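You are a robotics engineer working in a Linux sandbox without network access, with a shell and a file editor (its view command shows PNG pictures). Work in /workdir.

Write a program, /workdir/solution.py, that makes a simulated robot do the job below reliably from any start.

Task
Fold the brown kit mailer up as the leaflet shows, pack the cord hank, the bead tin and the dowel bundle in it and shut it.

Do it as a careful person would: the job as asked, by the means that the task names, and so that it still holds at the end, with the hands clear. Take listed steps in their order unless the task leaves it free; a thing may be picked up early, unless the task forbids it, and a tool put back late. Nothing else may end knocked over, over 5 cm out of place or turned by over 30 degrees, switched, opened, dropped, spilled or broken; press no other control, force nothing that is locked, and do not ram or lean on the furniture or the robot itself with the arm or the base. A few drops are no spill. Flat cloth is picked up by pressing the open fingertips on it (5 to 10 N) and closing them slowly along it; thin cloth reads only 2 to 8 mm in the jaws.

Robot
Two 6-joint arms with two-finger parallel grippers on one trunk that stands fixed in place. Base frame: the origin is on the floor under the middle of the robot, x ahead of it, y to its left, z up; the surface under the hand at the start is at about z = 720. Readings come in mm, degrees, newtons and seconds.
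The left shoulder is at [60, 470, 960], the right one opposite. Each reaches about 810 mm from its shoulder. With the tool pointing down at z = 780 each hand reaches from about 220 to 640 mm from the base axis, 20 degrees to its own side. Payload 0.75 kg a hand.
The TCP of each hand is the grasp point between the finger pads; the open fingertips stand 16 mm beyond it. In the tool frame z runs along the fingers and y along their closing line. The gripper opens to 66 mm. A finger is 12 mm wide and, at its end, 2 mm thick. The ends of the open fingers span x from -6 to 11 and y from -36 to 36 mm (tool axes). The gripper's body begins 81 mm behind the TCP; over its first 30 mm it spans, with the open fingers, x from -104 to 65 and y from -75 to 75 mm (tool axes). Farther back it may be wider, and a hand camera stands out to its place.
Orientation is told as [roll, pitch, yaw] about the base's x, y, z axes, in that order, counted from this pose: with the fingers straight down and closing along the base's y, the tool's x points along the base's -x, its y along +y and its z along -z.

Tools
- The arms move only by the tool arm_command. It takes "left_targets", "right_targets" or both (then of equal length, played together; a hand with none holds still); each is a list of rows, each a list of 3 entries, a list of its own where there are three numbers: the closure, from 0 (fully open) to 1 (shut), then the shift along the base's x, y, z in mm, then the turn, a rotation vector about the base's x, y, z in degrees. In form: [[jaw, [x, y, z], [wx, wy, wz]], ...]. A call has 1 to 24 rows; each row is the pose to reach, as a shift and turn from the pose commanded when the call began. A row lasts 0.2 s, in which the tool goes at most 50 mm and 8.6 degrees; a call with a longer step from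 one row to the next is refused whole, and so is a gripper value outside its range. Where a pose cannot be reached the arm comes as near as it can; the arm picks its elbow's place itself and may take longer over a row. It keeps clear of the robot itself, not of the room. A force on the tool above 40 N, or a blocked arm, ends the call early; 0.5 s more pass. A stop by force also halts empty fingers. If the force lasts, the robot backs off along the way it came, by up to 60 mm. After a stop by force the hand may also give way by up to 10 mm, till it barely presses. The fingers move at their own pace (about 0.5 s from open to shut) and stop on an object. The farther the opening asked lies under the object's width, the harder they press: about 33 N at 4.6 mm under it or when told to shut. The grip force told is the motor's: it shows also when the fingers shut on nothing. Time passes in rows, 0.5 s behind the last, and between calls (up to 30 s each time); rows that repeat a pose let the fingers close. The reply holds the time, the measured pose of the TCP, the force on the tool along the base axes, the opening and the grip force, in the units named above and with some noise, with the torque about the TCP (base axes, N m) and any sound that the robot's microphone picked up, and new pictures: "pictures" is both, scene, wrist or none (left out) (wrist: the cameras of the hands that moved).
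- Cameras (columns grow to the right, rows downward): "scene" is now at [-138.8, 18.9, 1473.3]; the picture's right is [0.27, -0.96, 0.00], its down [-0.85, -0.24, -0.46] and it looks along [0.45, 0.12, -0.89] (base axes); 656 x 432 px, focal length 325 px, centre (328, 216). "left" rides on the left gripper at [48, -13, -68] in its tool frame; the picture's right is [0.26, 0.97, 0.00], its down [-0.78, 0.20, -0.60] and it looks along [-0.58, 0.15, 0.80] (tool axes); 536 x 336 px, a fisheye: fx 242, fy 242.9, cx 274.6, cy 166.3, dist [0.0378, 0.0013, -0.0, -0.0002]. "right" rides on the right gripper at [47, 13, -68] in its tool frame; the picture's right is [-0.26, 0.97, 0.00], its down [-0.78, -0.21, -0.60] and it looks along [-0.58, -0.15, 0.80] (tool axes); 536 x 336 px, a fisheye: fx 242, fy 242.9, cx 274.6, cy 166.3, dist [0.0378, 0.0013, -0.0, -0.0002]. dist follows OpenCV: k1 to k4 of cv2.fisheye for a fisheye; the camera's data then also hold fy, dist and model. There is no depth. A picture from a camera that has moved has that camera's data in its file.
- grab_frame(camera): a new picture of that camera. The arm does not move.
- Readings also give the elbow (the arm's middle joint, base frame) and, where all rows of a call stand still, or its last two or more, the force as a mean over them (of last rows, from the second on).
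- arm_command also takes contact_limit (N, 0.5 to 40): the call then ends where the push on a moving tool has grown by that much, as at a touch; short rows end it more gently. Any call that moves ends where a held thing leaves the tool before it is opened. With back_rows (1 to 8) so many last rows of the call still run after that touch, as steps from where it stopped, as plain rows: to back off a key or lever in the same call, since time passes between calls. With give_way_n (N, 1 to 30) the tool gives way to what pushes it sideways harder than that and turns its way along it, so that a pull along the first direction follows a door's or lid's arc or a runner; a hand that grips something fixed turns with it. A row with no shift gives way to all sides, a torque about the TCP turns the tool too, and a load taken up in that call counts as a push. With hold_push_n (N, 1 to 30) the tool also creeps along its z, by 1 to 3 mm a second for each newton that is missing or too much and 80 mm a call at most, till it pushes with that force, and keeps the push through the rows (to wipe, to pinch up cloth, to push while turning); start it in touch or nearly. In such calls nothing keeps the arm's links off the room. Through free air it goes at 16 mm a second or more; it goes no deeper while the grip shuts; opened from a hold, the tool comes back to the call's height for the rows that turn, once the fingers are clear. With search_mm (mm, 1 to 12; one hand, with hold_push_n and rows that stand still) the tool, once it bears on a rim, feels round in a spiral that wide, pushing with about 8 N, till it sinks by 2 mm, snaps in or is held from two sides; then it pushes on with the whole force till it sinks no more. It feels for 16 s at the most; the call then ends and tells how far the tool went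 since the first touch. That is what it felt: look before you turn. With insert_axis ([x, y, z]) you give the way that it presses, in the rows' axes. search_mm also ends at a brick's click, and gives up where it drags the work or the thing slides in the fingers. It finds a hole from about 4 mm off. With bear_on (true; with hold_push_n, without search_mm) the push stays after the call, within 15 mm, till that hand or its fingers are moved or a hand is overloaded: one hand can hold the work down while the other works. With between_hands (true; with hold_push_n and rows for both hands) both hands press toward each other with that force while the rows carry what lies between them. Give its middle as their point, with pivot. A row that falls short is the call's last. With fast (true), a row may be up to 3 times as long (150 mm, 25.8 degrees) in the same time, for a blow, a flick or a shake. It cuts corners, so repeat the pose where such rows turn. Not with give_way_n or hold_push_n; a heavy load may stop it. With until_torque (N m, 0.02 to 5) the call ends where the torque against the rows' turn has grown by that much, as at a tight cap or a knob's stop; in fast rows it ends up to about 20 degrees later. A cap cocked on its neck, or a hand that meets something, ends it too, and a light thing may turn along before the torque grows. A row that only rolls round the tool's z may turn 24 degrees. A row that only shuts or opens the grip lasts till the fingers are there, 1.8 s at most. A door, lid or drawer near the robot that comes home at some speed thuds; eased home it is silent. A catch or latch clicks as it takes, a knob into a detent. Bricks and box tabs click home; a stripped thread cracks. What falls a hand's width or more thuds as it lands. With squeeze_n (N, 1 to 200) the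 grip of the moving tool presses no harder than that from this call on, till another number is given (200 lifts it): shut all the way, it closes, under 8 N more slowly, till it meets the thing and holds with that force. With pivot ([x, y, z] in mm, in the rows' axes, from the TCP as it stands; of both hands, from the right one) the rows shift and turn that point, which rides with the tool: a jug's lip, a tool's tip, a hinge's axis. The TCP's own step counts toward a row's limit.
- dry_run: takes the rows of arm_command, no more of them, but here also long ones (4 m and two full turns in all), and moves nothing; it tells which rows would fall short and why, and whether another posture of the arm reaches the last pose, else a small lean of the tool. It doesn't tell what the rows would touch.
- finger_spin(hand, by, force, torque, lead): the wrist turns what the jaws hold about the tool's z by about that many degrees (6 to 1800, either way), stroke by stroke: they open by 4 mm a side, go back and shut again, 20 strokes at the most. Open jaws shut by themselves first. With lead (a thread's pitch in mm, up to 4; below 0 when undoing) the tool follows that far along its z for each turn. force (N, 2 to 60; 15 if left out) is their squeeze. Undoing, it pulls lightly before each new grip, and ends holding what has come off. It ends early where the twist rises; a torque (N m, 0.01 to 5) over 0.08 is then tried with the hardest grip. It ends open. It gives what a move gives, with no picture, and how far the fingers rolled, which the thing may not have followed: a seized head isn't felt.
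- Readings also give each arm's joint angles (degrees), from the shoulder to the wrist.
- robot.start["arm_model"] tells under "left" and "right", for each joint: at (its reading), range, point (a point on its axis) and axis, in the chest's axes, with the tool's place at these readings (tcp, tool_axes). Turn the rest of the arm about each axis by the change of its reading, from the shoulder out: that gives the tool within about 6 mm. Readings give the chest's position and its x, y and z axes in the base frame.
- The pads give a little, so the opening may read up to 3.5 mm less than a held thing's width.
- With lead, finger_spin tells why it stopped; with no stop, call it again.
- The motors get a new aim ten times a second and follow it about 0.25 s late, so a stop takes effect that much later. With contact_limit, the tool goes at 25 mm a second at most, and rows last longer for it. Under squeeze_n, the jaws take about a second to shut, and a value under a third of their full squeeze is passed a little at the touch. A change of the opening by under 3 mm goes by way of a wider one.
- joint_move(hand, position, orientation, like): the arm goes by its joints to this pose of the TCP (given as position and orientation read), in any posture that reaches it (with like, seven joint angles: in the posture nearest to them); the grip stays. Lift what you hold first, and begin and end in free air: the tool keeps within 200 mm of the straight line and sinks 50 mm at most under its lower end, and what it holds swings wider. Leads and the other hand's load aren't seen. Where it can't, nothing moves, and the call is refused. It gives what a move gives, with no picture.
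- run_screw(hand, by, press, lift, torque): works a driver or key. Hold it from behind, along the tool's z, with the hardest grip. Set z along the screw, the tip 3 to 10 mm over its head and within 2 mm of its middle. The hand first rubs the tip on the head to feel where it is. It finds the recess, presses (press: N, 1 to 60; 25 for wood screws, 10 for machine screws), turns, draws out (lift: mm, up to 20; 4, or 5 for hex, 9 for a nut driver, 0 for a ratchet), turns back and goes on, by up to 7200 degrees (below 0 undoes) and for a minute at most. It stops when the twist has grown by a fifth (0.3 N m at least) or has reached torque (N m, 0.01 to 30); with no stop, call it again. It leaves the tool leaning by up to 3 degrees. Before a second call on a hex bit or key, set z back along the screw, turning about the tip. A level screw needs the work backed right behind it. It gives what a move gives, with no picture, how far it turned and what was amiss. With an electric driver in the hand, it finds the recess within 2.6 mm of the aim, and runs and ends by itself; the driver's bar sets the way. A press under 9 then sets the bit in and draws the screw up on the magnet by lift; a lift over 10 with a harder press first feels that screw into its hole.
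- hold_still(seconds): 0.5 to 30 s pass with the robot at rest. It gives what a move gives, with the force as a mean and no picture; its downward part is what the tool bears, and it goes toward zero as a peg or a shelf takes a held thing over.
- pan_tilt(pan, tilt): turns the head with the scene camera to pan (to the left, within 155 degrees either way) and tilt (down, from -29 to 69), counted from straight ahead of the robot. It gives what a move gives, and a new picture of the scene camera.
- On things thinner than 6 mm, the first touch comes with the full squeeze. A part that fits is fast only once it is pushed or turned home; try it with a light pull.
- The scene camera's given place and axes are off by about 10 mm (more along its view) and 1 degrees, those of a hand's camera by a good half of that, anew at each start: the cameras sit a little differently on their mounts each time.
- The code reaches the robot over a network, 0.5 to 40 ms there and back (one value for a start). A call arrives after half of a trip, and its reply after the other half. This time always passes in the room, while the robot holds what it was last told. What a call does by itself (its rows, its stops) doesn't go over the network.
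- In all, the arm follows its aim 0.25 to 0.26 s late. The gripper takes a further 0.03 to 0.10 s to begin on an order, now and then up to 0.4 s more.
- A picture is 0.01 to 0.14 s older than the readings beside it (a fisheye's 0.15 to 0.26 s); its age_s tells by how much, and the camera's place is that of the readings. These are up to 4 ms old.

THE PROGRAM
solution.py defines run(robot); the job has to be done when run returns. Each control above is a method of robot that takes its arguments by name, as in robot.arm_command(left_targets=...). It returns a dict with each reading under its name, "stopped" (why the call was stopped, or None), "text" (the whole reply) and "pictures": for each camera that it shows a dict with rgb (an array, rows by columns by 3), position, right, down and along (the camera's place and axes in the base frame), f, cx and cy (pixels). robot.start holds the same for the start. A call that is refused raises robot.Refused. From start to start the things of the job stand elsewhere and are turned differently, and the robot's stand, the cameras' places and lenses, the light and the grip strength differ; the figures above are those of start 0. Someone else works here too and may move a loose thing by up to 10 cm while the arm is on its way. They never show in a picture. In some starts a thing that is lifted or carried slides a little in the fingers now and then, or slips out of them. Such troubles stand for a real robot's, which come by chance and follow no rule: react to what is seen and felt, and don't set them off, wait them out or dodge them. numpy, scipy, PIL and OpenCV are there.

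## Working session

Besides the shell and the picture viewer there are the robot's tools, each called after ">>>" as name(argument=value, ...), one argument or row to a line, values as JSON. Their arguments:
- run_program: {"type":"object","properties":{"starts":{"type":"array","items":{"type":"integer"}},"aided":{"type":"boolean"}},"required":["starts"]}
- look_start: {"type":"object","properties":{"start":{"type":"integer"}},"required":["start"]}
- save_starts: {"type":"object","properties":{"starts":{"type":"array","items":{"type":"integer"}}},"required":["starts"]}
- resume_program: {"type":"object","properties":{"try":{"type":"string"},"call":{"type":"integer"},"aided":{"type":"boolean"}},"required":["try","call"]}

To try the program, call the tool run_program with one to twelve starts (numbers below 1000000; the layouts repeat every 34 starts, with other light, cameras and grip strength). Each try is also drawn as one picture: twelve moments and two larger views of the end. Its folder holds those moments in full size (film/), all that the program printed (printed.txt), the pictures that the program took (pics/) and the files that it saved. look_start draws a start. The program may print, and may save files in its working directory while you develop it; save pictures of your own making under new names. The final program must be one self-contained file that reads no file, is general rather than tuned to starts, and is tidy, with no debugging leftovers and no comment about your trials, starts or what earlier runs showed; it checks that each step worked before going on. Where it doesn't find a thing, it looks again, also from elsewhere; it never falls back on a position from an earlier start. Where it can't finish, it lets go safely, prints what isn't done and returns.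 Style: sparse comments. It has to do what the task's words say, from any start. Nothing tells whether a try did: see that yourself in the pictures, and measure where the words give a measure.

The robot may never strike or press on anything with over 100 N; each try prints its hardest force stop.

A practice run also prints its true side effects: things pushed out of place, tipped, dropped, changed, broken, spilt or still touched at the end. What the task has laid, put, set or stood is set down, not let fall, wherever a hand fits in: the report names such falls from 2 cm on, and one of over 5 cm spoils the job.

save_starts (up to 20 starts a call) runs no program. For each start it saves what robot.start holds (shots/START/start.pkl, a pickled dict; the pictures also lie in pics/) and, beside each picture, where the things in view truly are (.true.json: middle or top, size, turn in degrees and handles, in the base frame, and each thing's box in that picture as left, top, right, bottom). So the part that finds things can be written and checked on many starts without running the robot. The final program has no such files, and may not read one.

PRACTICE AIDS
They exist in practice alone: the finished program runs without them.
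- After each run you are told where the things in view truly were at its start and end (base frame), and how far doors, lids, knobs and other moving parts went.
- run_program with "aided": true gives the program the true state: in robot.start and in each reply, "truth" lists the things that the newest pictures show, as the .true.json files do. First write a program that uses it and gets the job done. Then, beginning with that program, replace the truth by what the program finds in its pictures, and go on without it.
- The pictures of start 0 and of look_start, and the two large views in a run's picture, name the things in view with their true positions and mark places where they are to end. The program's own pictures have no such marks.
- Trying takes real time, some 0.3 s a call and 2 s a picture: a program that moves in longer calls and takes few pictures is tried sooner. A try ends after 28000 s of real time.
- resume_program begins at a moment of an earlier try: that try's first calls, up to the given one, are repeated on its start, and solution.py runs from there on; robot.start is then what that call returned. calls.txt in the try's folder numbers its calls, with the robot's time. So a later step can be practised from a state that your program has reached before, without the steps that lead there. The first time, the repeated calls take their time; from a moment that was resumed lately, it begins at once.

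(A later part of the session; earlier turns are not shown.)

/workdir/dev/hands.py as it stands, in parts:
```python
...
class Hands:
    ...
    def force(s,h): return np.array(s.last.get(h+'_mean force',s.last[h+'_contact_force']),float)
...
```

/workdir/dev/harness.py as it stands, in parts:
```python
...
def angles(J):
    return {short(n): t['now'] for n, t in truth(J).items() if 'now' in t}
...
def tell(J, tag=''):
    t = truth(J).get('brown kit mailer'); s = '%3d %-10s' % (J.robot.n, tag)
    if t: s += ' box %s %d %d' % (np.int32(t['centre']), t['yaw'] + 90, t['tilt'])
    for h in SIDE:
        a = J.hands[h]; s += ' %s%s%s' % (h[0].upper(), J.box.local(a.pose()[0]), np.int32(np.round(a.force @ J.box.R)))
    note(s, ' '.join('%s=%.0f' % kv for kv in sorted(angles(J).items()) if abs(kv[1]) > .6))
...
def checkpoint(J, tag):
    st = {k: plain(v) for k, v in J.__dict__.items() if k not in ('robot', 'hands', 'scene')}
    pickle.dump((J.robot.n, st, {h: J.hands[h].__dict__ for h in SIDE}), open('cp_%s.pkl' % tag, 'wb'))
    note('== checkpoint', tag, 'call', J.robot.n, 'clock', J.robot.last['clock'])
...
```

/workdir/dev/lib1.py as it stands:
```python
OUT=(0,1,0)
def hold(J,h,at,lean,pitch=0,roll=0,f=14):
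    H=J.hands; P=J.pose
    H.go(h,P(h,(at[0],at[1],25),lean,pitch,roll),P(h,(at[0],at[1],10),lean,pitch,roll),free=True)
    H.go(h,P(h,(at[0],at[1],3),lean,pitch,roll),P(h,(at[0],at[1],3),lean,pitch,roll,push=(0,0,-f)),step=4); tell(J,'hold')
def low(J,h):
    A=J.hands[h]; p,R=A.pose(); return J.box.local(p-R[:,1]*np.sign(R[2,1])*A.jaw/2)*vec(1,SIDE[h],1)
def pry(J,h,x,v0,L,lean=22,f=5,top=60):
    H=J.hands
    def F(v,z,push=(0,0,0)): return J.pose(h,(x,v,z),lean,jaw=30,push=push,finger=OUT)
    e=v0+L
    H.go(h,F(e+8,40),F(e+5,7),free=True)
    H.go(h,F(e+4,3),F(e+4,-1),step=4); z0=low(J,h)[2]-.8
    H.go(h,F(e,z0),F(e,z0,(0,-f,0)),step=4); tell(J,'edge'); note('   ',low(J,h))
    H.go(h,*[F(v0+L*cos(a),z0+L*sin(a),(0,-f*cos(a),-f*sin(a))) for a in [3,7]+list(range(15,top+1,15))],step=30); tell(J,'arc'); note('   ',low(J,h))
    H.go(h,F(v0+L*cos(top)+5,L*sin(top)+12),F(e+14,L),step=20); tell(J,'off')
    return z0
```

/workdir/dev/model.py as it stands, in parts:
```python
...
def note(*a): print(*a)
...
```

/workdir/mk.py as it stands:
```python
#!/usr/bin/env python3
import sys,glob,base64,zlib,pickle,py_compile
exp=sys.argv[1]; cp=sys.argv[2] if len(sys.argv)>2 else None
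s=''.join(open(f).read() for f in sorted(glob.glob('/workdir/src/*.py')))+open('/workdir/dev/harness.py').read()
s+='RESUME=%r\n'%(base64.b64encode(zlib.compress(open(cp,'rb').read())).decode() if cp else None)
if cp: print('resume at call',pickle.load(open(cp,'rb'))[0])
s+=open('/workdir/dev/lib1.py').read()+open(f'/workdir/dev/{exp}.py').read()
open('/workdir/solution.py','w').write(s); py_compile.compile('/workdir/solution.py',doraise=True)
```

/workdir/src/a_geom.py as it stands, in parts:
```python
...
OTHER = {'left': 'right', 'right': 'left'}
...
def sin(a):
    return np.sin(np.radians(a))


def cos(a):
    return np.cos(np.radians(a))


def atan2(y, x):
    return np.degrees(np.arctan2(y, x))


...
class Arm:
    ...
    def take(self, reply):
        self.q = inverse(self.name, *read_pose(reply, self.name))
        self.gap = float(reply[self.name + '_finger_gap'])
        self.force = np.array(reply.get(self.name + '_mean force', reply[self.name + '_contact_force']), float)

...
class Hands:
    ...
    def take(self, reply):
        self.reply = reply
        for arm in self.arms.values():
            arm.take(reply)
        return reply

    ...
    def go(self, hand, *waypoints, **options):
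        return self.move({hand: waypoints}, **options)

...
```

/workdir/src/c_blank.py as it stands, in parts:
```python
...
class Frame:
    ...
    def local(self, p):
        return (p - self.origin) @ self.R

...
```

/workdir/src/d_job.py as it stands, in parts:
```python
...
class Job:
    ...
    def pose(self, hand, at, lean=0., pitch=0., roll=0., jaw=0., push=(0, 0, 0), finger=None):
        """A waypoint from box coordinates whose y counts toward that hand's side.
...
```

```bash
cd /workdir && cut -c1-400 $(ls -d runs/* | tail -1)/out.txt
```

```text
 14 hold       box [344  15 721] -1 0 L[ 0.2 19.7  3.2][-3  5 24] R[  -1.  -139.4  100.5][ 5  5 -5] 
 rFE 22 5 (3, 7, 12) [-77.6 137.9   1. ] [ -4 -11   4] [-81.6 130.5  12.3] [ 0  0 -6] r 42.1 tipangle 15.6 ANGLE 1.0 F 0.1 B 0.0
 rFE 22 8 (3, 7, 12) [-75.8 137.7   1.3] [ -2 -15   6] [-75.7 137.    7.8] [ 3 -4 -8] r 47.5 tipangle 7.9 ANGLE 8.2 F 0.1 B 0.0
 rFE 22 5 (3, 7, 13, 20) [-76.9 137.8   1. ] [ -5 -12   7] [-82.6 129.3  16.5] [ 0  0 -6] r 42.2 tipangle 21.5 ANGLE 0.4 F 0.0 B 0.0
 rFE 22 8 (3, 7, 13, 20) [-76.5 137.6   1.8] [ -3 -14   3] [-83.5 127.   19.3] [ 0  0 -6] r 40.9 tipangle 25.3 ANGLE 0.0 F 0.0 B 0.0
 rFE 22 5 (3, 7, 15, 23, 30) [-76.4 138.    1. ] [ -4 -11   4] [-81.7 128.3  23.2] [ 0  0 -6] r 44.3 tipangle 30.1 ANGLE 0.6 F 0.0 B 0.0
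 rFE 22 8 (3, 7, 15, 23, 30) [-77.1 137.8   1.3] [ -1 -11   4] [-85.6 124.7  24.4] [ 0 -1 -6] r 41.7 tipangle 33.6 ANGLE 0.0 F 0.0 B 0.0
 rBE 22 5 (3, 7, 12) [ 78.1 141.6   0.4] [-10 -16   9] [ 77.4 141.7   3.3] [ 2 -4 -7] r 51.8 tipangle 3.2 ANGLE 2.8 F 0.0 B 0.0
 rBE 22 8 (3, 7, 12) [ 77.2 141.1   2.5] [ -7 -16   9] [ 77.6 140.6   5.2] [ 5 -6 -7] r 50.7 tipangle 3.1 ANGLE 3.0 F 0.0 B 0.0
 rBE 22 5 (3, 7, 13, 20) [ 79.6 141.4   0.3] [ -7 -12   6] [ 71.4 129.3  11.7] [ 0  0 -6] r 41.0 tipangle 16.3 ANGLE 0.1 F 0.0 B 0.0
 rBE 22 8 (3, 7, 13, 20) [ 79.  140.5   0.5] [ -7 -18   8] [ 79.2 139.7  10. ] [ 1 -8 -6] r 50.6 tipangle 10.7 ANGLE 11.0 F 0.0 B 0.0
 rBE 22 5 (3, 7, 15, 23, 30) [ 79.  140.5   0.2] [-11 -15   8] [ 65.5 121.3  18.1] [ 0  0 -6] r 36.0 tipangle 29.7 ANGLE 0.7 F 0.0 B 0.0
 rBE 22 8 (3, 7, 15, 23, 30) [ 78.3 140.3   0.4] [ -5 -15   3] [ 77.6 138.   16.6] [ 1 -8 -5] r 50.7 tipangle 18.6 ANGLE 19.2 F 0.0 B 0.0
 74            box [345  16 721] -1 0 L[ 1.8 19.7  3.1][-2  5 24] R[  77.8 -139.    21.6][ 9  7 -6] rBE=3
```

```bash
cd /workdir && cat > dev/x5.py <<'E'
def main(J):
    H=J.hands; h='right'; A=H[h]
    hold(J,'left',(0,20),25,f=18)
    def trial(x,v0,L,key,lean,f0,f,angs):
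        def F(v,z,push=(0,0,0)): return J.pose(h,(x,v,z),lean,jaw=30,push=push,finger=OUT)
        e=v0+L
        H.go(h,F(e+10,25),F(e+6,7),free=True)
        H.go(h,F(e+5,3),F(e+5,-1),step=4); z0=low(J,h)[2]-.8
        H.go(h,F(e,z0),F(e,z0,(0,-f0,0)),step=4); a=low(J,h); fa=A.force.copy(); L=a[1]-v0
        H.go(h,*[F(v0+L*cos(a),z0+L*sin(a),(0,-f*cos(a),-f*sin(a))) for a in angs],step=30); b=low(J,h)
        note('%4s'%key,lean,f0,f,angs,a,np.int32(fa),b,np.int32(A.force),'r %.1f tipangle %.1f'%(np.hypot(b[1]-v0,b[2]-a[2]),atan2(b[2]-a[2],b[1]-v0)),'ANGLE %.1f'%angles(J).get(key,-9),np.int32(H['left'].force))
        H.go(h,F(e+12,max(20,b[2])),step=20); note('       set',angles(J).get(key,-9))
    for key,x,v0,L in (('rFE',-77,90,49),('rBE',77,90,49)):
        for lean in (22,12):
          for f0,f in ((5,10),(5,13),(8,11)):
                trial(x,v0,L,key,lean,f0,f,(0,4,9,14))
        trial(x,v0,L,key,22,6,12,(0,4,10,20,30,40,50))
    trial(0,158,55,'rI',22,6,12,(0,4,10,20,30,40,50))
    tell(J)
E
./mk.py x5 runs/008_start14/cp_cal.pkl
```

```text
resume at call 12
```

>>> resume_program(
  try="008_start14",
  call=12,
  aided=true,
)

```text
start 14: the program ran to its end; ended at 111 s after 77 calls; force stops 0; side effects: kit box is still touched; picture: runs/017_start14/film.png
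truly, at the start (base frame, mm): brown kit mailer middle [343.0, 16.0, 721.0], turned -91.0 degrees; cord hank middle [587.0, 211.0, 730.0], turned -115.0 degrees; brown kit mailer inside top [347.0, 16.0, 723.0], turned -91.0 degrees; bead tin middle [462.0, 215.0, 730.0], turned 17.0 degrees; dowel bundle middle [479.0, -205.0, 728.0], turned -31.0 degrees; brown kit mailer right back ear middle [423.0, -99.0, 721.0], turned to 0.0 degrees (shut 90.0, open 0.0); brown kit mailer right outer wall middle [341.0, -107.0, 721.0], turned to -0.0 degrees (shut 90.0, open 0.0); brown kit mailer right wall top middle [340.0, -139.0, 721.0], turned to 0.0 degrees (shut 90.0, open 0.0); brown kit mailer right inner wall middle [339.0, -171.0, 721.0], turned to 0.0 degrees (shut 90.0, open 0.0); brown kit mailer right lid wing middle [506.0, -91.0, 721.0], turned to 0.0 degrees (shut 90.0, open 0.0); brown kit mailer back wall middle [427.0, 14.0, 721.0], turned to -0.0 degrees (shut 90.0, open 0.0); brown kit mailer right front ear middle [259.0, -96.0, 721.0], turned to -0.0 degrees (shut 90.0, open 0.0); brown kit mailer left wall top middle [347.0, 171.0, 721.0], turned to 0.0 degrees (shut 90.0, open 0.0); brown kit mailer left inner wall middle [347.0, 202.0, 721.0], turned to 0.0 degrees (shut 90.0, open 0.0); brown kit mailer left outer wall middle [346.0, 138.0, 721.0], turned to -0.0 degrees (shut 90.0, open 0.0); brown kit mailer lid middle [508.0, 12.0, 721.0], turned to -0.0 degrees (shut 90.0, open 0.0)
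truly, at the end (base frame, mm): brown kit mailer middle [345.0, 16.0, 721.0], turned -91.0 degrees; cord hank middle [587.0, 211.0, 730.0], turned -115.0 degrees; brown kit mailer inside top [349.0, 16.0, 723.0], turned -91.0 degrees; bead tin middle [462.0, 215.0, 730.0], turned 17.0 degrees; dowel bundle middle [479.0, -205.0, 728.0], turned -31.0 degrees; brown kit mailer right inner wall middle [342.0, -171.0, 723.0], turned to 0.9 degrees (shut 90.0, open 0.0); brown kit mailer right wall top middle [342.0, -139.0, 722.0], turned to 0.8 degrees (shut 90.0, open 0.0); brown kit mailer back wall middle [428.0, 14.0, 722.0], turned to 0.2 degrees (shut 90.0, open 0.0); brown kit mailer front wall middle [262.0, 17.0, 722.0], turned to 0.1 degrees (shut 90.0, open 0.0); brown kit mailer left outer wall middle [348.0, 138.0, 722.0], turned to 0.3 degrees (shut 90.0, open 0.0); brown kit mailer right outer wall middle [343.0, -107.0, 722.0], turned to 0.1 degrees (shut 90.0, open 0.0); brown kit mailer left back ear middle [429.0, 128.0, 722.0], turned to 0.0 degrees (shut 90.0, open 0.0); brown kit mailer left front ear middle [266.0, 131.0, 722.0], turned to 0.0 degrees (shut 90.0, open 0.0); brown kit mailer left wall top middle [348.0, 171.0, 722.0], turned to -0.0 degrees (shut 90.0, open 0.0); brown kit mailer right back ear middle [425.0, -99.0, 726.0], turned to 9.9 degrees (shut 90.0, open 0.0); brown kit mailer right front ear middle [261.0, -96.0, 722.0], turned to 0.0 degrees (shut 90.0, open 0.0)
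truly, parts that move: brown kit mailer right back ear turns from 90 (shut) to 0 (open) degrees: 0 at the start, 0 to 29.8 on the way, 9.9 at the end; brown kit mailer right outer wall turns from 90 (shut) to 0 (open) degrees: -0 at the start, -0 to 0.1 on the way, 0.1 at the end; brown kit mailer right wall top turns from 90 (shut) to 0 (open) degrees: 0 at the start, 0 to 0.8 on the way, 0.8 at the end; brown kit mailer right inner wall turns from 90 (shut) to 0 (open) degrees: 0 at the start, 0 to 0.9 on the way, 0.9 at the end; brown kit mailer right lid wing turns from 90 (shut) to 0 (open) degrees: 0 at the start, 0 to 0 on the way, 0 at the end; brown kit mailer back wall turns from 90 (shut) to 0 (open) degrees: -0 at the start, -0 to 0.2 on the way, 0.2 at the end; brown kit mailer right front ear turns from 90 (shut) to 0 (open) degrees: -0 at the start, -0 to 8.1 on the way, 0 at the end; brown kit mailer left wall top turns from 90 (shut) to 0 (open) degrees: 0 at the start, 0 to 0 on the way, -0 at the end
```

```bash
cd /workdir && cut -c1-400 $(ls -d runs/* | tail -1)/out.txt
```

```text
 14 hold       box [343  16 721] -1 0 L[ 0.1 20.   3.3][-1  4 28] R[  -1.  -139.4  100.5][ 5  5 -5] 
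 rFE 22 5 10 (0, 4, 9, 14) [-76.7 137.9   1.3] [ -3 -11   3] [-77.7 136.5   9.3] [ 0 -9 -6] r 47.2 tipangle 9.8 ANGLE 7.4 [-2  4 28]
       set 0.1
 rFE 22 5 13 (0, 4, 9, 14) [-76.4 137.3   1.1] [ -2 -12   9] [-76.8 136.    8.1] [  1 -12  -7] r 46.5 tipangle 8.7 ANGLE 7.6 [-2  6 28]
       set 0.0
 rFE 22 8 11 (0, 4, 9, 14) [-76.2 136.6   1.2] [ -4 -16   8] [-76.4 136.4   5.9] [  1 -12  -6] r 46.6 tipangle 5.8 ANGLE 5.2 [-4  7 27]
       set 0.0
 rFE 12 5 10 (0, 4, 9, 14) [-75.9 137.7   1. ] [ -2 -11   3] [-76.2 136.6   7. ] [ 1 -7 -7] r 47.0 tipangle 7.3 ANGLE 7.1 [-3  7 27]
       set 0.0
 rFE 12 5 13 (0, 4, 9, 14) [-76.5 137.7   0.6] [ -4 -12   6] [-76.9 136.3   7.9] [  2 -10  -7] r 46.9 tipangle 8.9 ANGLE 8.1 [-3  7 27]
       set 0.0
 rFE 12 8 11 (0, 4, 9, 14) [-77.5 136.9   0.7] [ -5 -15   6] [-77.7 136.4   6.7] [ 1 -9 -8] r 46.8 tipangle 7.4 ANGLE 6.9 [-3  7 28]
       set 0.0
 rFE 22 6 12 (0, 4, 10, 20, 30, 40, 50) [-78.7 136.8   1.8] [ -4 -10   3] [-89.3 115.7  31.6] [ 0  0 -7] r 39.3 tipangle 49.2 ANGLE 0.0 [-3  5 26]
       set 0.0
 rBE 22 5 10 (0, 4, 9, 14) [ 78.8 141.8   0.6] [-10 -15   8] [ 78.5 141.3   8. ] [11 -4 -7] r 51.9 tipangle 8.2 ANGLE 8.5 [-3  6 27]
       set 0.1
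 rBE 22 5 13 (0, 4, 9, 14) [ 79.3 141.5   0.5] [ -8 -14   8] [ 79.4 140.8   5.8] [ 8 -8 -8] r 51.1 tipangle 6.0 ANGLE 6.0 [-3  6 27]
       set 0.0
 rBE 22 8 11 (0, 4, 9, 14) [ 79.3 140.8   0.5] [ -9 -18  10] [ 72.1 140.6   3.4] [ 3 -8 -7] r 50.6 tipangle 3.3 ANGLE 2.0 [-4  5 27]
       set 0.7
 rBE 12 5 10 (0, 4, 9, 14) [ 78.6 141.3   0.1] [ -6 -12   5] [ 77.7 140.9   6.8] [ 4 -5 -6] r 51.3 tipangle 7.5 ANGLE 9.0 [-3  5 28]
       set 0.0
 rBE 12 5 13 (0, 4, 9, 14) [ 78.6 141.3  -0.1] [ -9 -14   6] [ 78.7 140.8   6.6] [ 7 -8 -6] r 51.2 tipangle 7.5 ANGLE 7.4 [-3  6 28]
       set 0.0
 rBE 12 8 11 (0, 4, 9, 14) [ 78.7 140.8   0.1] [ -9 -17   8] [ 77.  141.1   5.5] [ 6 -7 -7] r 51.3 tipangle 6.0 ANGLE 5.9 [-2  6 27]
       set 0.0
 rBE 22 6 12 (0, 4, 10, 20, 30, 40, 50) [ 79.5 141.1   0.5] [ -7 -16   9] [ 75.5 132.9  27.4] [ -2 -14   1] r 50.7 tipangle 32.1 ANGLE 29.8 [-3  5 25]
       set 9.9
  rI 22 6 12 (0, 4, 10, 20, 30, 40, 50) [  0.7 213.7   0.4] [ -4 -11   5] [-14.8 185.1  34.5] [ 0  0 -6] r 43.5 tipangle 51.4 ANGLE 0.9 [-2  4 26]
       set 0.9
 89            box [345  16 721] -1 0 L[ 2.  19.7  3.1][-2  5 27] R[  -1.  -213.4   37.1][ 7  5 -6] rBE=10 rI=1 rT=1
```

```bash
cd /workdir && cat > dev/x5.py <<'E'
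def main(J):
    H=J.hands
    def trial(h,x,v0,L,key,lean,f0,f,angs):
        A=H[h]
        def F(v,z,push=(0,0,0)): return J.pose(h,(x,v,z),lean,jaw=30,push=push,finger=OUT)
        e=v0+L
        H.go(h,F(e+10,45),F(e+6,7),free=True)
        H.go(h,F(e+5,3),F(e+5,-1),step=4); z0=low(J,h)[2]-.8
        H.go(h,F(e,z0),F(e,z0,(0,-f0,0)),step=4); a=low(J,h); fa=A.force.copy(); L=a[1]-v0
        note(key,lean,f0,f,'table',z0+.8,a,np.int32(fa))
        for grp in angs:
            H.go(h,*[F(v0+L*cos(a),z0+L*sin(a),(0,-f*cos(a),-f*sin(a))) for a in grp],step=30); b=low(J,h); an=angles(J)
            note('   ',grp,b,np.int32(A.force),'r %.1f tip %.1f'%(np.hypot(b[1]-v0,b[2]-a[2]),atan2(b[2]-a[2],b[1]-v0)),'ANGLE',an.get(key,-9),[an.get(k) for k in (['F'],['B'],[h[0]+'T',h[0]+'O'])[('FE','BE','I').index(key[1:])]])
            if np.hypot(b[1]-v0,b[2]-a[2])<L-4.5: break
        H.go(h,F(e+12,max(20,b[2])),F(e+12,60),step=20); note('       set',angles(J).get(key,-9))
    G=[(0,4,9,14),(19,),(24,),(29,),(34,),(40,),(46,)]
    for h,lean in (('right',20),('left',6)):
        o=OTHER[h]
        H.go(h,J.pose(h,(0,140,100),25),free=True)
        hold(J,o,(0,25),25,f=18)
        for key,x,v0,L in (('FE',-77,90,49),('BE',77,90,49),('I',0,158,55)):
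            if key=='I' and h=='left': continue
            trial(h,x,v0,L,h[0]+key,lean,5,10,G)
        H.go(o,J.pose(o,(0,25,30),25),J.pose(o,(0,140,100),25))
    tell(J)
E
./mk.py x5 runs/008_start14/cp_cal.pkl
```

```text
resume at call 12
```

>>> resume_program(
  try="008_start14",
  call=12,
  aided=true,
)

```text
start 14: the program ran to its end; ended at 82 s after 54 calls; force stops 0; side effects: none; picture: runs/018_start14/film.png
truly, at the start (base frame, mm): brown kit mailer middle [343.0, 16.0, 721.0], turned -91.0 degrees; cord hank middle [587.0, 211.0, 730.0], turned -115.0 degrees; brown kit mailer inside top [347.0, 16.0, 723.0], turned -91.0 degrees; bead tin middle [462.0, 215.0, 730.0], turned 17.0 degrees; dowel bundle middle [479.0, -205.0, 728.0], turned -31.0 degrees; brown kit mailer right back ear middle [423.0, -99.0, 721.0], turned to 0.0 degrees (shut 90.0, open 0.0); brown kit mailer right outer wall middle [341.0, -107.0, 721.0], turned to -0.0 degrees (shut 90.0, open 0.0); brown kit mailer right wall top middle [340.0, -139.0, 721.0], turned to 0.0 degrees (shut 90.0, open 0.0); brown kit mailer right inner wall middle [339.0, -171.0, 721.0], turned to 0.0 degrees (shut 90.0, open 0.0); brown kit mailer right lid wing middle [506.0, -91.0, 721.0], turned to 0.0 degrees (shut 90.0, open 0.0); brown kit mailer back wall middle [427.0, 14.0, 721.0], turned to -0.0 degrees (shut 90.0, open 0.0); brown kit mailer right front ear middle [259.0, -96.0, 721.0], turned to -0.0 degrees (shut 90.0, open 0.0); brown kit mailer left wall top middle [347.0, 171.0, 721.0], turned to 0.0 degrees (shut 90.0, open 0.0); brown kit mailer left inner wall middle [347.0, 202.0, 721.0], turned to 0.0 degrees (shut 90.0, open 0.0); brown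 kit mailer left outer wall middle [346.0, 138.0, 721.0], turned to -0.0 degrees (shut 90.0, open 0.0); brown kit mailer lid middle [508.0, 12.0, 721.0], turned to -0.0 degrees (shut 90.0, open 0.0)
truly, at the end (base frame, mm): brown kit mailer middle [341.0, 15.0, 722.0], turned -91.0 degrees; cord hank middle [587.0, 211.0, 730.0], turned -115.0 degrees; brown kit mailer inside top [345.0, 15.0, 723.0], turned -91.0 degrees; bead tin middle [462.0, 215.0, 730.0], turned 17.0 degrees; dowel bundle middle [479.0, -205.0, 728.0], turned -31.0 degrees; brown kit mailer left back ear middle [425.0, 126.0, 726.0], turned to 11.6 degrees (shut 90.0, open 0.0); brown kit mailer right wall top middle [338.0, -140.0, 722.0], turned to 0.4 degrees (shut 90.0, open 0.0); brown kit mailer right outer wall middle [339.0, -108.0, 722.0], turned to 0.0 degrees (shut 90.0, open 0.0); brown kit mailer left lid wing middle [508.0, 115.0, 722.0], turned to -0.0 degrees (shut 90.0, open 0.0); brown kit mailer left wall top middle [344.0, 169.0, 722.0], turned to 0.0 degrees (shut 90.0, open 0.0); brown kit mailer left outer wall middle [344.0, 137.0, 722.0], turned to -0.0 degrees (shut 90.0, open 0.0); brown kit mailer right inner wall middle [338.0, -172.0, 722.0], turned to 0.4 degrees (shut 90.0, open 0.0); brown kit mailer left inner wall middle [345.0, 201.0, 722.0], turned to 0.0 degrees (shut 90.0, open 0.0); brown kit mailer right back ear middle [421.0, -101.0, 722.0], turned to 0.1 degrees (shut 90.0, open 0.0); brown kit mailer right front ear middle [258.0, -97.0, 726.0], turned to 9.9 degrees (shut 90.0, open 0.0); brown kit mailer back wall middle [425.0, 13.0, 722.0], turned to 0.0 degrees (shut 90.0, open 0.0)
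truly, parts that move: brown kit mailer right back ear turns from 90 (shut) to 0 (open) degrees: 0 at the start, 0 to 6.4 on the way, 0.1 at the end; brown kit mailer right outer wall turns from 90 (shut) to 0 (open) degrees: -0 at the start, -0 to 2.2 on the way, 0 at the end; brown kit mailer right wall top turns from 90 (shut) to 0 (open) degrees: 0 at the start, 0 to 2.7 on the way, 0.4 at the end; brown kit mailer right inner wall turns from 90 (shut) to 0 (open) degrees: 0 at the start, 0 to 2.5 on the way, 0.4 at the end; brown kit mailer right lid wing turns from 90 (shut) to 0 (open) degrees: 0 at the start, 0 to 0 on the way, -0 at the end; brown kit mailer back wall turns from 90 (shut) to 0 (open) degrees: -0 at the start, -0 to -0 on the way, 0 at the end; brown kit mailer right front ear turns from 90 (shut) to 0 (open) degrees: -0 at the start, -0 to 30.4 on the way, 9.9 at the end; brown kit mailer left wall top turns from 90 (shut) to 0 (open) degrees: 0 at the start, 0 to 0 on the way, 0 at the end
```

```bash
cd /workdir && cut -c1-400 $(ls -d runs/* | tail -1)/out.txt
```

```text
 15 hold       box [344  16 721] -1 0 L[-0.5 24.2  3.1][-4  7 28] R[  -0.5 -138.7  100.1][-5 -3  1] 
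rFE 20 5 10 table 0.5818634997734762 [-77.8 137.7   1.4] [ -3 -10   5]
    (0, 4, 9, 14) [-78.7 136.8   7.7] [ 2 -9 -6] r 47.2 tip 7.6 ANGLE 6.0 [0.0]
    (19,) [-78.4 135.9  12. ] [ 2 -8 -6] r 47.1 tip 13.0 ANGLE 9.6 [0.0]
    (24,) [-78.5 134.9  15.1] [ 2 -9 -6] r 47.0 tip 17.0 ANGLE 13.5 [0.0]
    (29,) [-78.4 133.9  19.6] [ 1 -9 -5] r 47.5 tip 22.5 ANGLE 19.0 [0.0]
    (34,) [-78.5 132.6  22.9] [ 0 -9 -4] r 47.8 tip 26.8 ANGLE 22.9 [0.0]
    (40,) [-78.3 131.2  25.8] [  0 -10  -3] r 47.9 tip 30.7 ANGLE 26.7 [0.0]
    (46,) [-78.1 129.7  28.7] [  0 -11  -2] r 48.1 tip 34.5 ANGLE 30.4 [0.0]
       set 9.9
rBE 20 5 10 table -0.01027194422147204 [ 77.7 141.6   0.4] [ -6 -13   7]
    (0, 4, 9, 14) [ 71.3 140.8   4.8] [ 6 -5 -7] r 51.0 tip 4.9 ANGLE 3.5 [0.0]
    (19,) [ 70.4 140.6   8. ] [  1 -10  -7] r 51.1 tip 8.5 ANGLE 6.4 [0.0]
    (24,) [ 50.1 112.5  16.7] [ 0  1 -6] r 27.8 tip 35.9 ANGLE 0.1 [0.0]
       set 0.1
rI 20 5 10 table 0.1565427054835027 [ -0.3 214.    0.3] [-3 -9  7]
    (0, 4, 9, 14) [ -2.5 213.3  10.4] [ 3 -7 -7] r 56.2 tip 10.4 ANGLE 2.5 [2.7, 2.2]
    (19,) [-11.  198.9  17.4] [ 0  1 -5] r 44.3 tip 22.7 ANGLE 0.4 [0.4, 0.0]
       set 0.4
 43 hold       box [343  18 721] -1 0 L[  0.2 141.2 100.2][ 6 -4 -4] R[ -1.2 -24.2   3.3][ 0 -2 26] rFE=10
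lFE 6 5 10 table 0.1057754234108188 [-76.5 137.2   0.6] [-3 12  4]
    (0, 4, 9, 14) [-76.4 136.    6.5] [ 2 11 -7] r 46.4 tip 7.3 ANGLE 6.8 [0.2]
    (19,) [-76.4 135.7  10.3] [ 2 10 -7] r 46.7 tip 11.9 ANGLE 10.9 [0.2]
    (24,) [-76.4 134.8  13.8] [ 3 11 -6] r 46.7 tip 16.3 ANGLE 14.9 [0.2]
    (29,) [-76.5 133.8  17.6] [ 1  9 -4] r 47.0 tip 21.1 ANGLE 19.7 [0.0]
    (34,) [-76.6 132.4  21.4] [ 2 10 -4] r 47.2 tip 26.1 ANGLE 24.2 [0.0]
    (40,) [-76.2 130.3  25.9] [ 1  9 -3] r 47.6 tip 32.0 ANGLE 29.8 [0.0]
    (46,) [-76.5 128.7  28.4] [ 1 10 -1] r 47.6 tip 35.6 ANGLE 33.2 [0.0]
       set 11.0
lBE 6 5 10 table -0.706221242733136 [ 77.7 141.2  -0.2] [-5 11  5]
    (0, 4, 9, 14) [ 77.8 140.5   6.8] [ 4  8 -6] r 51.0 tip 7.9 ANGLE 7.7 [0.0]
    (19,) [ 77.7 139.9  10.5] [ 4  8 -6] r 51.0 tip 12.0 ANGLE 12.1 [0.0]
    (24,) [ 78.2 139.   13.5] [ 4  7 -6] r 50.9 tip 15.6 ANGLE 15.8 [0.0]
    (29,) [ 77.9 138.1  17.9] [ 3  9 -4] r 51.4 tip 20.6 ANGLE 20.8 [0.0]
    (34,) [ 77.9 136.6  21.6] [ 5  6 -4] r 51.4 tip 25.1 ANGLE 25.4 [0.0]
    (40,) [ 77.9 134.1  26. ] [ 2  7 -2] r 51.3 tip 30.6 ANGLE 31.1 [0.0]
    (46,) [ 77.9 133.1  27.8] [ 1  9 -1] r 51.4 tip 33.0 ANGLE 33.6 [0.0]
       set 11.6
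 66            box [341  15 722] -1 0 L[ 79.2 138.3  60.8][ 5 -4 -6] R[   1.5 -141.    96.5][ 6  6 -6] lBE=12 rFE=10
```

```bash
cd /workdir && cat > dev/x6.py <<'E'
def main(J):
    H=J.hands; h='right'; A=H[h]
    hold(J,'left',(36,25),25,-10,f=18)
    def tip():
        p,R=A.pose(); return J.box.local(p-R[:,1]*np.sign(R[2,1])*A.jaw/2)
    def F(x,z,push=(0,0,0),jaw=60,pitch=6): return J.pose(h,(x,60,z),0,pitch,-90,jaw=jaw,push=push,finger=(-1,0,0))
    e=-111
    H.go(h,F(e-5,60),F(e-6,7),free=True); tell(J,'above')
    H.go(h,F(e-5,3),F(e-5,-1),step=4); z0=tip()[2]-.8; note(tip())
    H.go(h,F(e,z0),F(e,z0,(5,0,0)),step=4); a=tip(); L=-54-a[0]; note(a); tell(J,'edge'); f=10
    H.go(h,*[F(-54-L*cos(a),z0+L*sin(a),(f*cos(a),0,-f*sin(a))) for a in (0,4,9,15,22,30,38,46,54,62,70)],step=30); note(tip()); tell(J,'arc')
    H.go(h,F(-80,75),F(-120,60),step=20); tell(J,'off')
    if angles(J)['F']<12: return
    checkpoint(J,'pried')
    def G(a,r=42,o=6): return J.pose(h,(-54-r*cos(a)-o*sin(a),50,1.4+r*sin(a)-o*cos(a)),25,0,0)
    H.go(h,J.pose(h,(-125,50,60),25,-8),J.pose(h,(-122,50,8),25,-8),step=20); tell(J,'front')
    H.go(h,*[G(a) for a in (25,40,55,70,80)],step=12); tell(J,'80')
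    for top in (95,110,125,140,155,170,180):
        H.go(h,*[G(a,o=6 if a<140 else 3) for a in range(65,top+1,15)]+[G(top,o=6 if top<140 else 3)],step=15); tell(J,'to%d'%top)
        H.go(h,*[G(a) for a in range(top,64,-15)]+[J.pose(h,(-112,50,40),25,-8)],step=15); tell(J,'   back')
    H.take(J.robot.hold_still(seconds=25)); tell(J,'wait')
E
./mk.py x6 runs/008_start14/cp_cal.pkl
```

```text
resume at call 12
```

>>> resume_program(
  try="008_start14",
  call=12,
  aided=true,
)

```text
start 14: the program ran to its end; ended at 38 s after 7 calls; force stops 0; side effects: kit box is still touched; picture: runs/019_start14/film.png
truly, at the start (base frame, mm): brown kit mailer middle [343.0, 16.0, 721.0], turned -91.0 degrees; cord hank middle [587.0, 211.0, 730.0], turned -115.0 degrees; brown kit mailer inside top [347.0, 16.0, 723.0], turned -91.0 degrees; bead tin middle [462.0, 215.0, 730.0], turned 17.0 degrees; dowel bundle middle [479.0, -205.0, 728.0], turned -31.0 degrees; brown kit mailer right back ear middle [423.0, -99.0, 721.0], turned to 0.0 degrees (shut 90.0, open 0.0); brown kit mailer right outer wall middle [341.0, -107.0, 721.0], turned to -0.0 degrees (shut 90.0, open 0.0); brown kit mailer right wall top middle [340.0, -139.0, 721.0], turned to 0.0 degrees (shut 90.0, open 0.0); brown kit mailer right inner wall middle [339.0, -171.0, 721.0], turned to 0.0 degrees (shut 90.0, open 0.0); brown kit mailer right lid wing middle [506.0, -91.0, 721.0], turned to 0.0 degrees (shut 90.0, open 0.0); brown kit mailer back wall middle [427.0, 14.0, 721.0], turned to -0.0 degrees (shut 90.0, open 0.0); brown kit mailer right front ear middle [259.0, -96.0, 721.0], turned to -0.0 degrees (shut 90.0, open 0.0); brown kit mailer left wall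 top middle [347.0, 171.0, 721.0], turned to 0.0 degrees (shut 90.0, open 0.0); brown kit mailer left inner wall middle [347.0, 202.0, 721.0], turned to 0.0 degrees (shut 90.0, open 0.0); brown kit mailer left outer wall middle [346.0, 138.0, 721.0], turned to -0.0 degrees (shut 90.0, open 0.0); brown kit mailer lid middle [508.0, 12.0, 721.0], turned to -0.0 degrees (shut 90.0, open 0.0)
truly, at the end (base frame, mm): brown kit mailer middle [344.0, 16.0, 721.0], turned -91.0 degrees; cord hank middle [587.0, 211.0, 730.0], turned -115.0 degrees; brown kit mailer inside top [348.0, 15.0, 723.0], turned -91.0 degrees; bead tin middle [462.0, 215.0, 730.0], turned 17.0 degrees; dowel bundle middle [479.0, -205.0, 728.0], turned -31.0 degrees; brown kit mailer back wall middle [427.0, 14.0, 721.0], turned to 0.0 degrees (shut 90.0, open 0.0); brown kit mailer right front ear middle [260.0, -96.0, 722.0], turned to 0.0 degrees (shut 90.0, open 0.0); brown kit mailer left back ear middle [428.0, 127.0, 721.0], turned to 0.0 degrees (shut 90.0, open 0.0); brown kit mailer front wall middle [261.0, 17.0, 722.0], turned to -0.0 degrees (shut 90.0, open 0.0); brown kit mailer left outer wall middle [346.0, 138.0, 722.0], turned to 0.0 degrees (shut 90.0, open 0.0); brown kit mailer lid middle [508.0, 12.0, 722.0], turned to -0.0 degrees (shut 90.0, open 0.0); brown kit mailer right outer wall middle [341.0, -107.0, 722.0], turned to 0.0 degrees (shut 90.0, open 0.0); brown kit mailer left wall top middle [347.0, 170.0, 722.0], turned to -0.0 degrees (shut 90.0, open 0.0); brown kit mailer right wall top middle [340.0, -139.0, 722.0], turned to -0.0 degrees (shut 90.0, open 0.0); brown kit mailer right back ear middle [423.0, -100.0, 722.0], turned to 0.0 degrees (shut 90.0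, open 0.0); brown kit mailer left front ear middle [264.0, 131.0, 722.0], turned to 0.0 degrees (shut 90.0, open 0.0)
truly, parts that move: brown kit mailer right back ear turns from 90 (shut) to 0 (open) degrees: 0 at the start, 0 to 0 on the way, 0 at the end; brown kit mailer right outer wall turns from 90 (shut) to 0 (open) degrees: -0 at the start, -0 to -0 on the way, 0 at the end; brown kit mailer right wall top turns from 90 (shut) to 0 (open) degrees: 0 at the start, 0 to 0 on the way, -0 at the end; brown kit mailer right inner wall turns from 90 (shut) to 0 (open) degrees: 0 at the start, 0 to 0 on the way, -0 at the end; brown kit mailer right lid wing turns from 90 (shut) to 0 (open) degrees: 0 at the start, 0 to 0 on the way, 0 at the end; brown kit mailer back wall turns from 90 (shut) to 0 (open) degrees: -0 at the start, -0 to -0 on the way, 0 at the end; brown kit mailer right front ear turns from 90 (shut) to 0 (open) degrees: -0 at the start, -0 to -0 on the way, 0 at the end; brown kit mailer left wall top turns from 90 (shut) to 0 (open) degrees: 0 at the start, 0 to 0 on the way, -0 at the end
```

```bash
cd /workdir && cut -c1-300 $(ls -d runs/* | tail -1)/out.txt
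```

```text
 14 hold       box [343  16 721] -1 0 L[36.  25.6  3.4][-5  6 24] R[  -1.  -139.5  100.5][ 5  5 -5] 
   !! 15 ["right hand out of reach, approached as far as the arm can: row 16 (row 16: the arm would meet the robot's body; short by 21.0 mm and 0.0 degrees)"]
 15 above      box [343  16 721] -1 0 L[36.1 25.6  3.3][-4  6 26] R[-89.1 -62.6  32. ][-2 -5  8] 
[-112.5  -57.9    3.6]
[-90.1 -63.3   5.2]
 17 edge       box [343  16 721] -1 0 L[36.2 25.5  3.4][-4  5 26] R[-60.4 -64.3   8.9][ 0  1 -2] 
[-55.  -69.8  25.9]
 18 arc        box [343  16 721] -1 0 L[36.2 25.5  3.4][-4  5 26] R[-25.2 -70.6  29. ][-2 -4 -2] 
 19 off        box [344  16 721] -1 0 L[36.2 25.4  3.4][-3  5 26] R[-90.  -57.6  60.1][ 4 11 -5] 
```

```bash
cd /workdir && python3 - <<'E'
s=open('dev/lib1.py').read()
s=s[:s.index('def pry')]+'''def pry(J,h,x,v0,L,lean=6,f=10,top=70,jaw=56):
    H=J.hands
    def F(v,z,push=(0,0,0)): return J.pose(h,(x,v,z),lean,jaw=jaw,push=push,finger=OUT)
    e=v0+L
    H.go(h,F(e+8,40),F(e+6,7),free=True)
    H.go(h,F(e+5,3),F(e+5,-1),step=4); z0=low(J,h)[2]-.8
    H.go(h,F(e,z0),F(e,z0,(0,-5,0)),step=4); a=low(J,h); L=a[1]-v0; note('   edge',a,z0)
    H.go(h,*[F(v0+L*cos(a),z0+L*sin(a),(0,-f*cos(a),-f*sin(a))) for a in [0,4,9]+list(range(15,top+1,7))],step=30); tell(J,'arc'); note('   ',low(J,h))
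    H.go(h,F(v0+L*cos(top)+12,L*sin(top)+8),F(e+14,L),step=20); tell(J,'off')
    return z0
'''
open('dev/lib1.py','w').write(s)
E
cat > dev/x6.py <<'E'
def main(J):
    H=J.hands; h='right'; A=H[h]
    hold(J,'left',(10,35),30,0,f=18)
    for x,v0,L,key in ((-77,90,49,'rFE'),(0,158,55,'rI')):
        pry(J,h,x,v0,L,top=57)
        if angles(J)[key]<8: continue
        r=L-12
        def G(a,o=3): return J.pose(h,(x,v0+r*cos(a)+o*sin(a),1.4+r*sin(a)-o*cos(a)),np.interp(a,[60,130],[35,10]),0,0)
        H.go(h,J.pose(h,(x,v0+L+12,4),35),G(12),step=20); tell(J,'under')
        H.go(h,*[G(a) for a in (25,40,55,70)],step=12); tell(J,'70')
        for top in (90,120,150,170,185):
            H.go(h,*[G(a) for a in range(60,top,15)]+[G(top)],step=15); tell(J,'to%d'%top)
            if top==150: H.take(J.robot.hold_still(seconds=15))
            H.go(h,*[G(a) for a in range(top,29,-15)],step=15); tell(J,'   back')
        H.go(h,J.pose(h,(x,v0+L+12,70),25))
    H.take(J.robot.hold_still(seconds=25)); tell(J,'wait')
E
./mk.py x6 runs/008_start14/cp_cal.pkl
```

```text
resume at call 12
```

>>> resume_program(
  try="008_start14",
  call=12,
  aided=true,
)

```text
start 14: the program ran to its end; ended at 149 s after 41 calls; force stops 0; side effects: kit box is still touched; picture: runs/020_start14/film.png
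truly, at the start (base frame, mm): brown kit mailer middle [343.0, 16.0, 721.0], turned -91.0 degrees; cord hank middle [587.0, 211.0, 730.0], turned -115.0 degrees; brown kit mailer inside top [347.0, 16.0, 723.0], turned -91.0 degrees; bead tin middle [462.0, 215.0, 730.0], turned 17.0 degrees; dowel bundle middle [479.0, -205.0, 728.0], turned -31.0 degrees; brown kit mailer right back ear middle [423.0, -99.0, 721.0], turned to 0.0 degrees (shut 90.0, open 0.0); brown kit mailer right outer wall middle [341.0, -107.0, 721.0], turned to -0.0 degrees (shut 90.0, open 0.0); brown kit mailer right wall top middle [340.0, -139.0, 721.0], turned to 0.0 degrees (shut 90.0, open 0.0); brown kit mailer right inner wall middle [339.0, -171.0, 721.0], turned to 0.0 degrees (shut 90.0, open 0.0); brown kit mailer right lid wing middle [506.0, -91.0, 721.0], turned to 0.0 degrees (shut 90.0, open 0.0); brown kit mailer back wall middle [427.0, 14.0, 721.0], turned to -0.0 degrees (shut 90.0, open 0.0); brown kit mailer right front ear middle [259.0, -96.0, 721.0], turned to -0.0 degrees (shut 90.0, open 0.0); brown kit mailer left wall top middle [347.0, 171.0, 721.0], turned to 0.0 degrees (shut 90.0, open 0.0); brown kit mailer left inner wall middle [347.0, 202.0, 721.0], turned to 0.0 degrees (shut 90.0, open 0.0); brown kit mailer left outer wall middle [346.0, 138.0, 721.0], turned to -0.0 degrees (shut 90.0, open 0.0); brown kit mailer lid middle [508.0, 12.0, 721.0], turned to -0.0 degrees (shut 90.0, open 0.0)
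truly, at the end (base frame, mm): brown kit mailer middle [347.0, 18.0, 721.0], turned -92.0 degrees; cord hank middle [587.0, 211.0, 730.0], turned -115.0 degrees; brown kit mailer inside top [351.0, 18.0, 723.0], turned -92.0 degrees; bead tin middle [462.0, 215.0, 730.0], turned 17.0 degrees; dowel bundle middle [479.0, -205.0, 728.0], turned -31.0 degrees; brown kit mailer left outer wall middle [351.0, 140.0, 722.0], turned to 0.1 degrees (shut 90.0, open 0.0); brown kit mailer back wall middle [430.0, 15.0, 721.0], turned to 0.0 degrees (shut 90.0, open 0.0); brown kit mailer right inner wall middle [342.0, -135.0, 751.0], turned to 89.6 degrees (shut 90.0, open 0.0); brown kit mailer left back ear middle [432.0, 129.0, 722.0], turned to 0.1 degrees (shut 90.0, open 0.0); brown kit mailer front wall middle [264.0, 21.0, 722.0], turned to 0.0 degrees (shut 90.0, open 0.0); brown kit mailer left wall top middle [352.0, 173.0, 722.0], turned to -0.0 degrees (shut 90.0, open 0.0); brown kit mailer right wall top middle [342.0, -137.0, 722.0], turned to 9.8 degrees (shut 90.0, open 0.0); brown kit mailer left front ear middle [269.0, 134.0, 722.0], turned to 0.1 degrees (shut 90.0, open 0.0); brown kit mailer right outer wall middle [343.0, -104.0, 722.0], turned to 0.1 degrees (shut 90.0, open 0.0); brown kit mailer left inner wall middle [353.0, 205.0, 722.0], turned to -0.0 degrees (shut 90.0, open 0.0); brown kit mailer lid middle [511.0, 13.0, 722.0], turned to -0.0 degrees (shut 90.0, open 0.0)
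truly, parts that move: brown kit mailer right back ear turns from 90 (shut) to 0 (open) degrees: 0 at the start, 0 to 0 on the way, 0 at the end; brown kit mailer right outer wall turns from 90 (shut) to 0 (open) degrees: -0 at the start, -0.1 to 7.2 on the way, 0.1 at the end; brown kit mailer right wall top turns from 90 (shut) to 0 (open) degrees: 0 at the start, -0.2 to 25.8 on the way, 9.8 at the end; brown kit mailer right inner wall turns from 90 (shut) to 0 (open) degrees: 0 at the start, 0 to 154.7 on the way, 89.6 at the end; brown kit mailer right lid wing turns from 90 (shut) to 0 (open) degrees: 0 at the start, 0 to 0 on the way, 0 at the end; brown kit mailer back wall turns from 90 (shut) to 0 (open) degrees: -0 at the start, -0 to 0.1 on the way, 0 at the end; brown kit mailer right front ear turns from 90 (shut) to 0 (open) degrees: -0 at the start, -0 to 172 on the way, 97.2 at the end; brown kit mailer left wall top turns from 90 (shut) to 0 (open) degrees: 0 at the start, 0 to 0 on the way, -0 at the end
```

```bash
cd /workdir && cut -c1-300 $(ls -d runs/* | tail -1)/out.txt
```

```text
 14 hold       box [343  16 721] -1 0 L[10.3 35.   3.1][-4  5 24] R[  -1.1 -139.4  100.5][ 5  5 -5] 
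   edge [-77.1 137.8   0.3] -0.7683013798578486
 18 arc        box [343  16 721] -1 0 L[10.5 35.2  3.1][-4  5 26] R[ -77.3 -100.1   31.5][ -3 -17   5] rFE=36
    [-77.4 128.1  29.6]
 19 off        box [343  16 721] -1 0 L[10.5 35.   3.2][-4  5 26] R[ -75.4 -125.    47.4][ 5  9 -6] rFE=13
 20 under      box [343  16 721] -1 0 L[10.6 35.2  3.1][-3  5 25] R[ -75.5 -135.8    1.4][ -8 -17  10] rFE=9
 21 70         box [345  18 721] -2 0 L[12.6 36.6  3.2][-3  5 26] R[ -73.8 -106.3   34.9][ 0 -3 -3] rFE=64 rO=1
 22 to90       box [345  18 721] -2 0 L[12.6 36.6  3.1][-3  5 27] R[-75.3 -93.   37.7][-4 -6  4] rFE=82 rO=1
 23    back    box [345  18 721] -2 0 L[12.6 36.6  3.2][-2  5 26] R[ -75.1 -124.1   16.6][0 2 3] rFE=40 rO=1
 24 to120      box [345  18 721] -2 0 L[12.6 36.6  3.1][-3  5 26] R[-75.6 -74.8  32.7][-5 -8  3] rFE=113 rO=1
 25    back    box [345  18 721] -2 0 L[12.6 36.5  3.2][-2  6 26] R[ -75.  -124.5   17.5][1 2 4] rFE=56 rO=1
 26 to150      box [345  18 721] -2 0 L[12.6 36.5  3.2][-2  5 26] R[-76.1 -60.   21.3][-4 -9  2] rFE=146 rO=1
 28    back    box [346  18 721] -2 0 L[12.8 36.3  3.2][-2  4 24] R[ -75.3 -123.7   15.9][0 1 4] rFE=88 rO=1
 29 to170      box [346  18 721] -2 0 L[12.8 36.2  3.2][-2  4 25] R[-76.1 -54.2   9.9][-4 -7  6] rFE=169 rO=1
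 30    back    box [346  18 721] -2 0 L[12.8 36.2  3.2][-2  4 25] R[ -73.7 -121.7   19.5][1 2 3] rFE=93 rO=1
 31 to185      box [346  18 721] -2 0 L[13.  36.4  3. ][-2  4 24] R[-75.7 -53.9   7.5][-11 -24  26] rFE=172 rO=1
 32    back    box [346  18 721] -2 0 L[12.9 36.2  3.2][-3  4 24] R[ -75.5 -122.8   19.2][2 1 3] rFE=97 rO=1
   edge [  1.2 211.6  -0.5] -1.3568605935812912
 37 arc        box [346  18 721] -2 0 L[12.9 36.2  3.2][-2  5 24] R[  -5.6 -158.    39.6][ 1 -4 -4] rFE=97 rI=34 rO=7 rT=12
    [ -5.2 185.8  37. ]
 38 off        box [346  18 721] -2 0 L[12.9 36.1  3.2][-1  5 25] R[   1.7 -199.1   55.9][ 7  6 -5] rI=14
 39 under      box [346  18 721] -2 0 L[13.  36.2  3.1][-1  5 25] R[   1.2 -209.9    4. ][ -9 -11   6] rI=13
 40 70         box [347  18 721] -2 0 L[13.5 36.5  3. ][-2  5 26] R[   6.3 -178.9   40.7][ 0 -3 -3] rFE=97 rI=54 rT=12
 41 to90       box [347  18 721] -2 0 L[13.5 36.5  3. ][-2  4 26] R[   2.7 -165.3   42.4][-3 -5  2] rFE=97 rI=71 rT=11
 42    back    box [347  18 721] -2 0 L[13.4 36.5  3.1][-2  4 26] R[   1.6 -198.5   21.1][0 1 4] rI=36 rO=1 rT=2
 43 to120      box [347  18 721] -2 0 L[13.5 36.5  3.1][-2  4 25] R[   2.1 -142.4   40. ][-5 -7  2] rFE=97 rI=101 rO=4 rT=11
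 44    back    box [347  18 721] -2 0 L[13.5 36.5  3.1][-1  4 25] R[   0.3 -196.7   19.8][1 1 4] rI=50 rO=1 rT=1
 45 to150      box [347  18 721] -2 0 L[13.5 36.5  3.1][-1  4 25] R[   3.  -123.7   24.4][-6 -7  4] rFE=97 rI=140 rO=2 rT=10
 47    back    box [347  18 721] -2 0 L[13.5 36.3  3.1][-2  5 25] R[   2.7 -196.7   19.3][1 1 4] rI=84 rT=1
 48 to170      box [347  18 721] -2 0 L[13.5 36.3  3.1][-2  4 24] R[   2.7 -117.8   12.4][-4 -6  6] rFE=97 rI=155 rT=14
 49    back    box [347  18 721] -2 0 L[13.5 36.3  3.1][-1  5 25] R[   0.9 -194.7   24.6][1 1 3] rI=88 rT=1
 50 to185      box [347  18 721] -2 0 L[13.8 36.4  3. ][-1  3 24] R[   1.5 -114.8    5.4][-11 -15  18] rFE=97 rI=154 rT=26
 51    back    box [347  18 721] -2 0 L[13.7 36.2  3.1][-1  4 25] R[   2.3 -195.2   23.8][0 0 3] rI=90 rT=10
 53 wait       box [347  18 721] -2 0 L[13.7 36.   3.1][-1  4 24] R[   3.5 -221.8   74.1][ 1  1 -5] rI=90 rT=10
```

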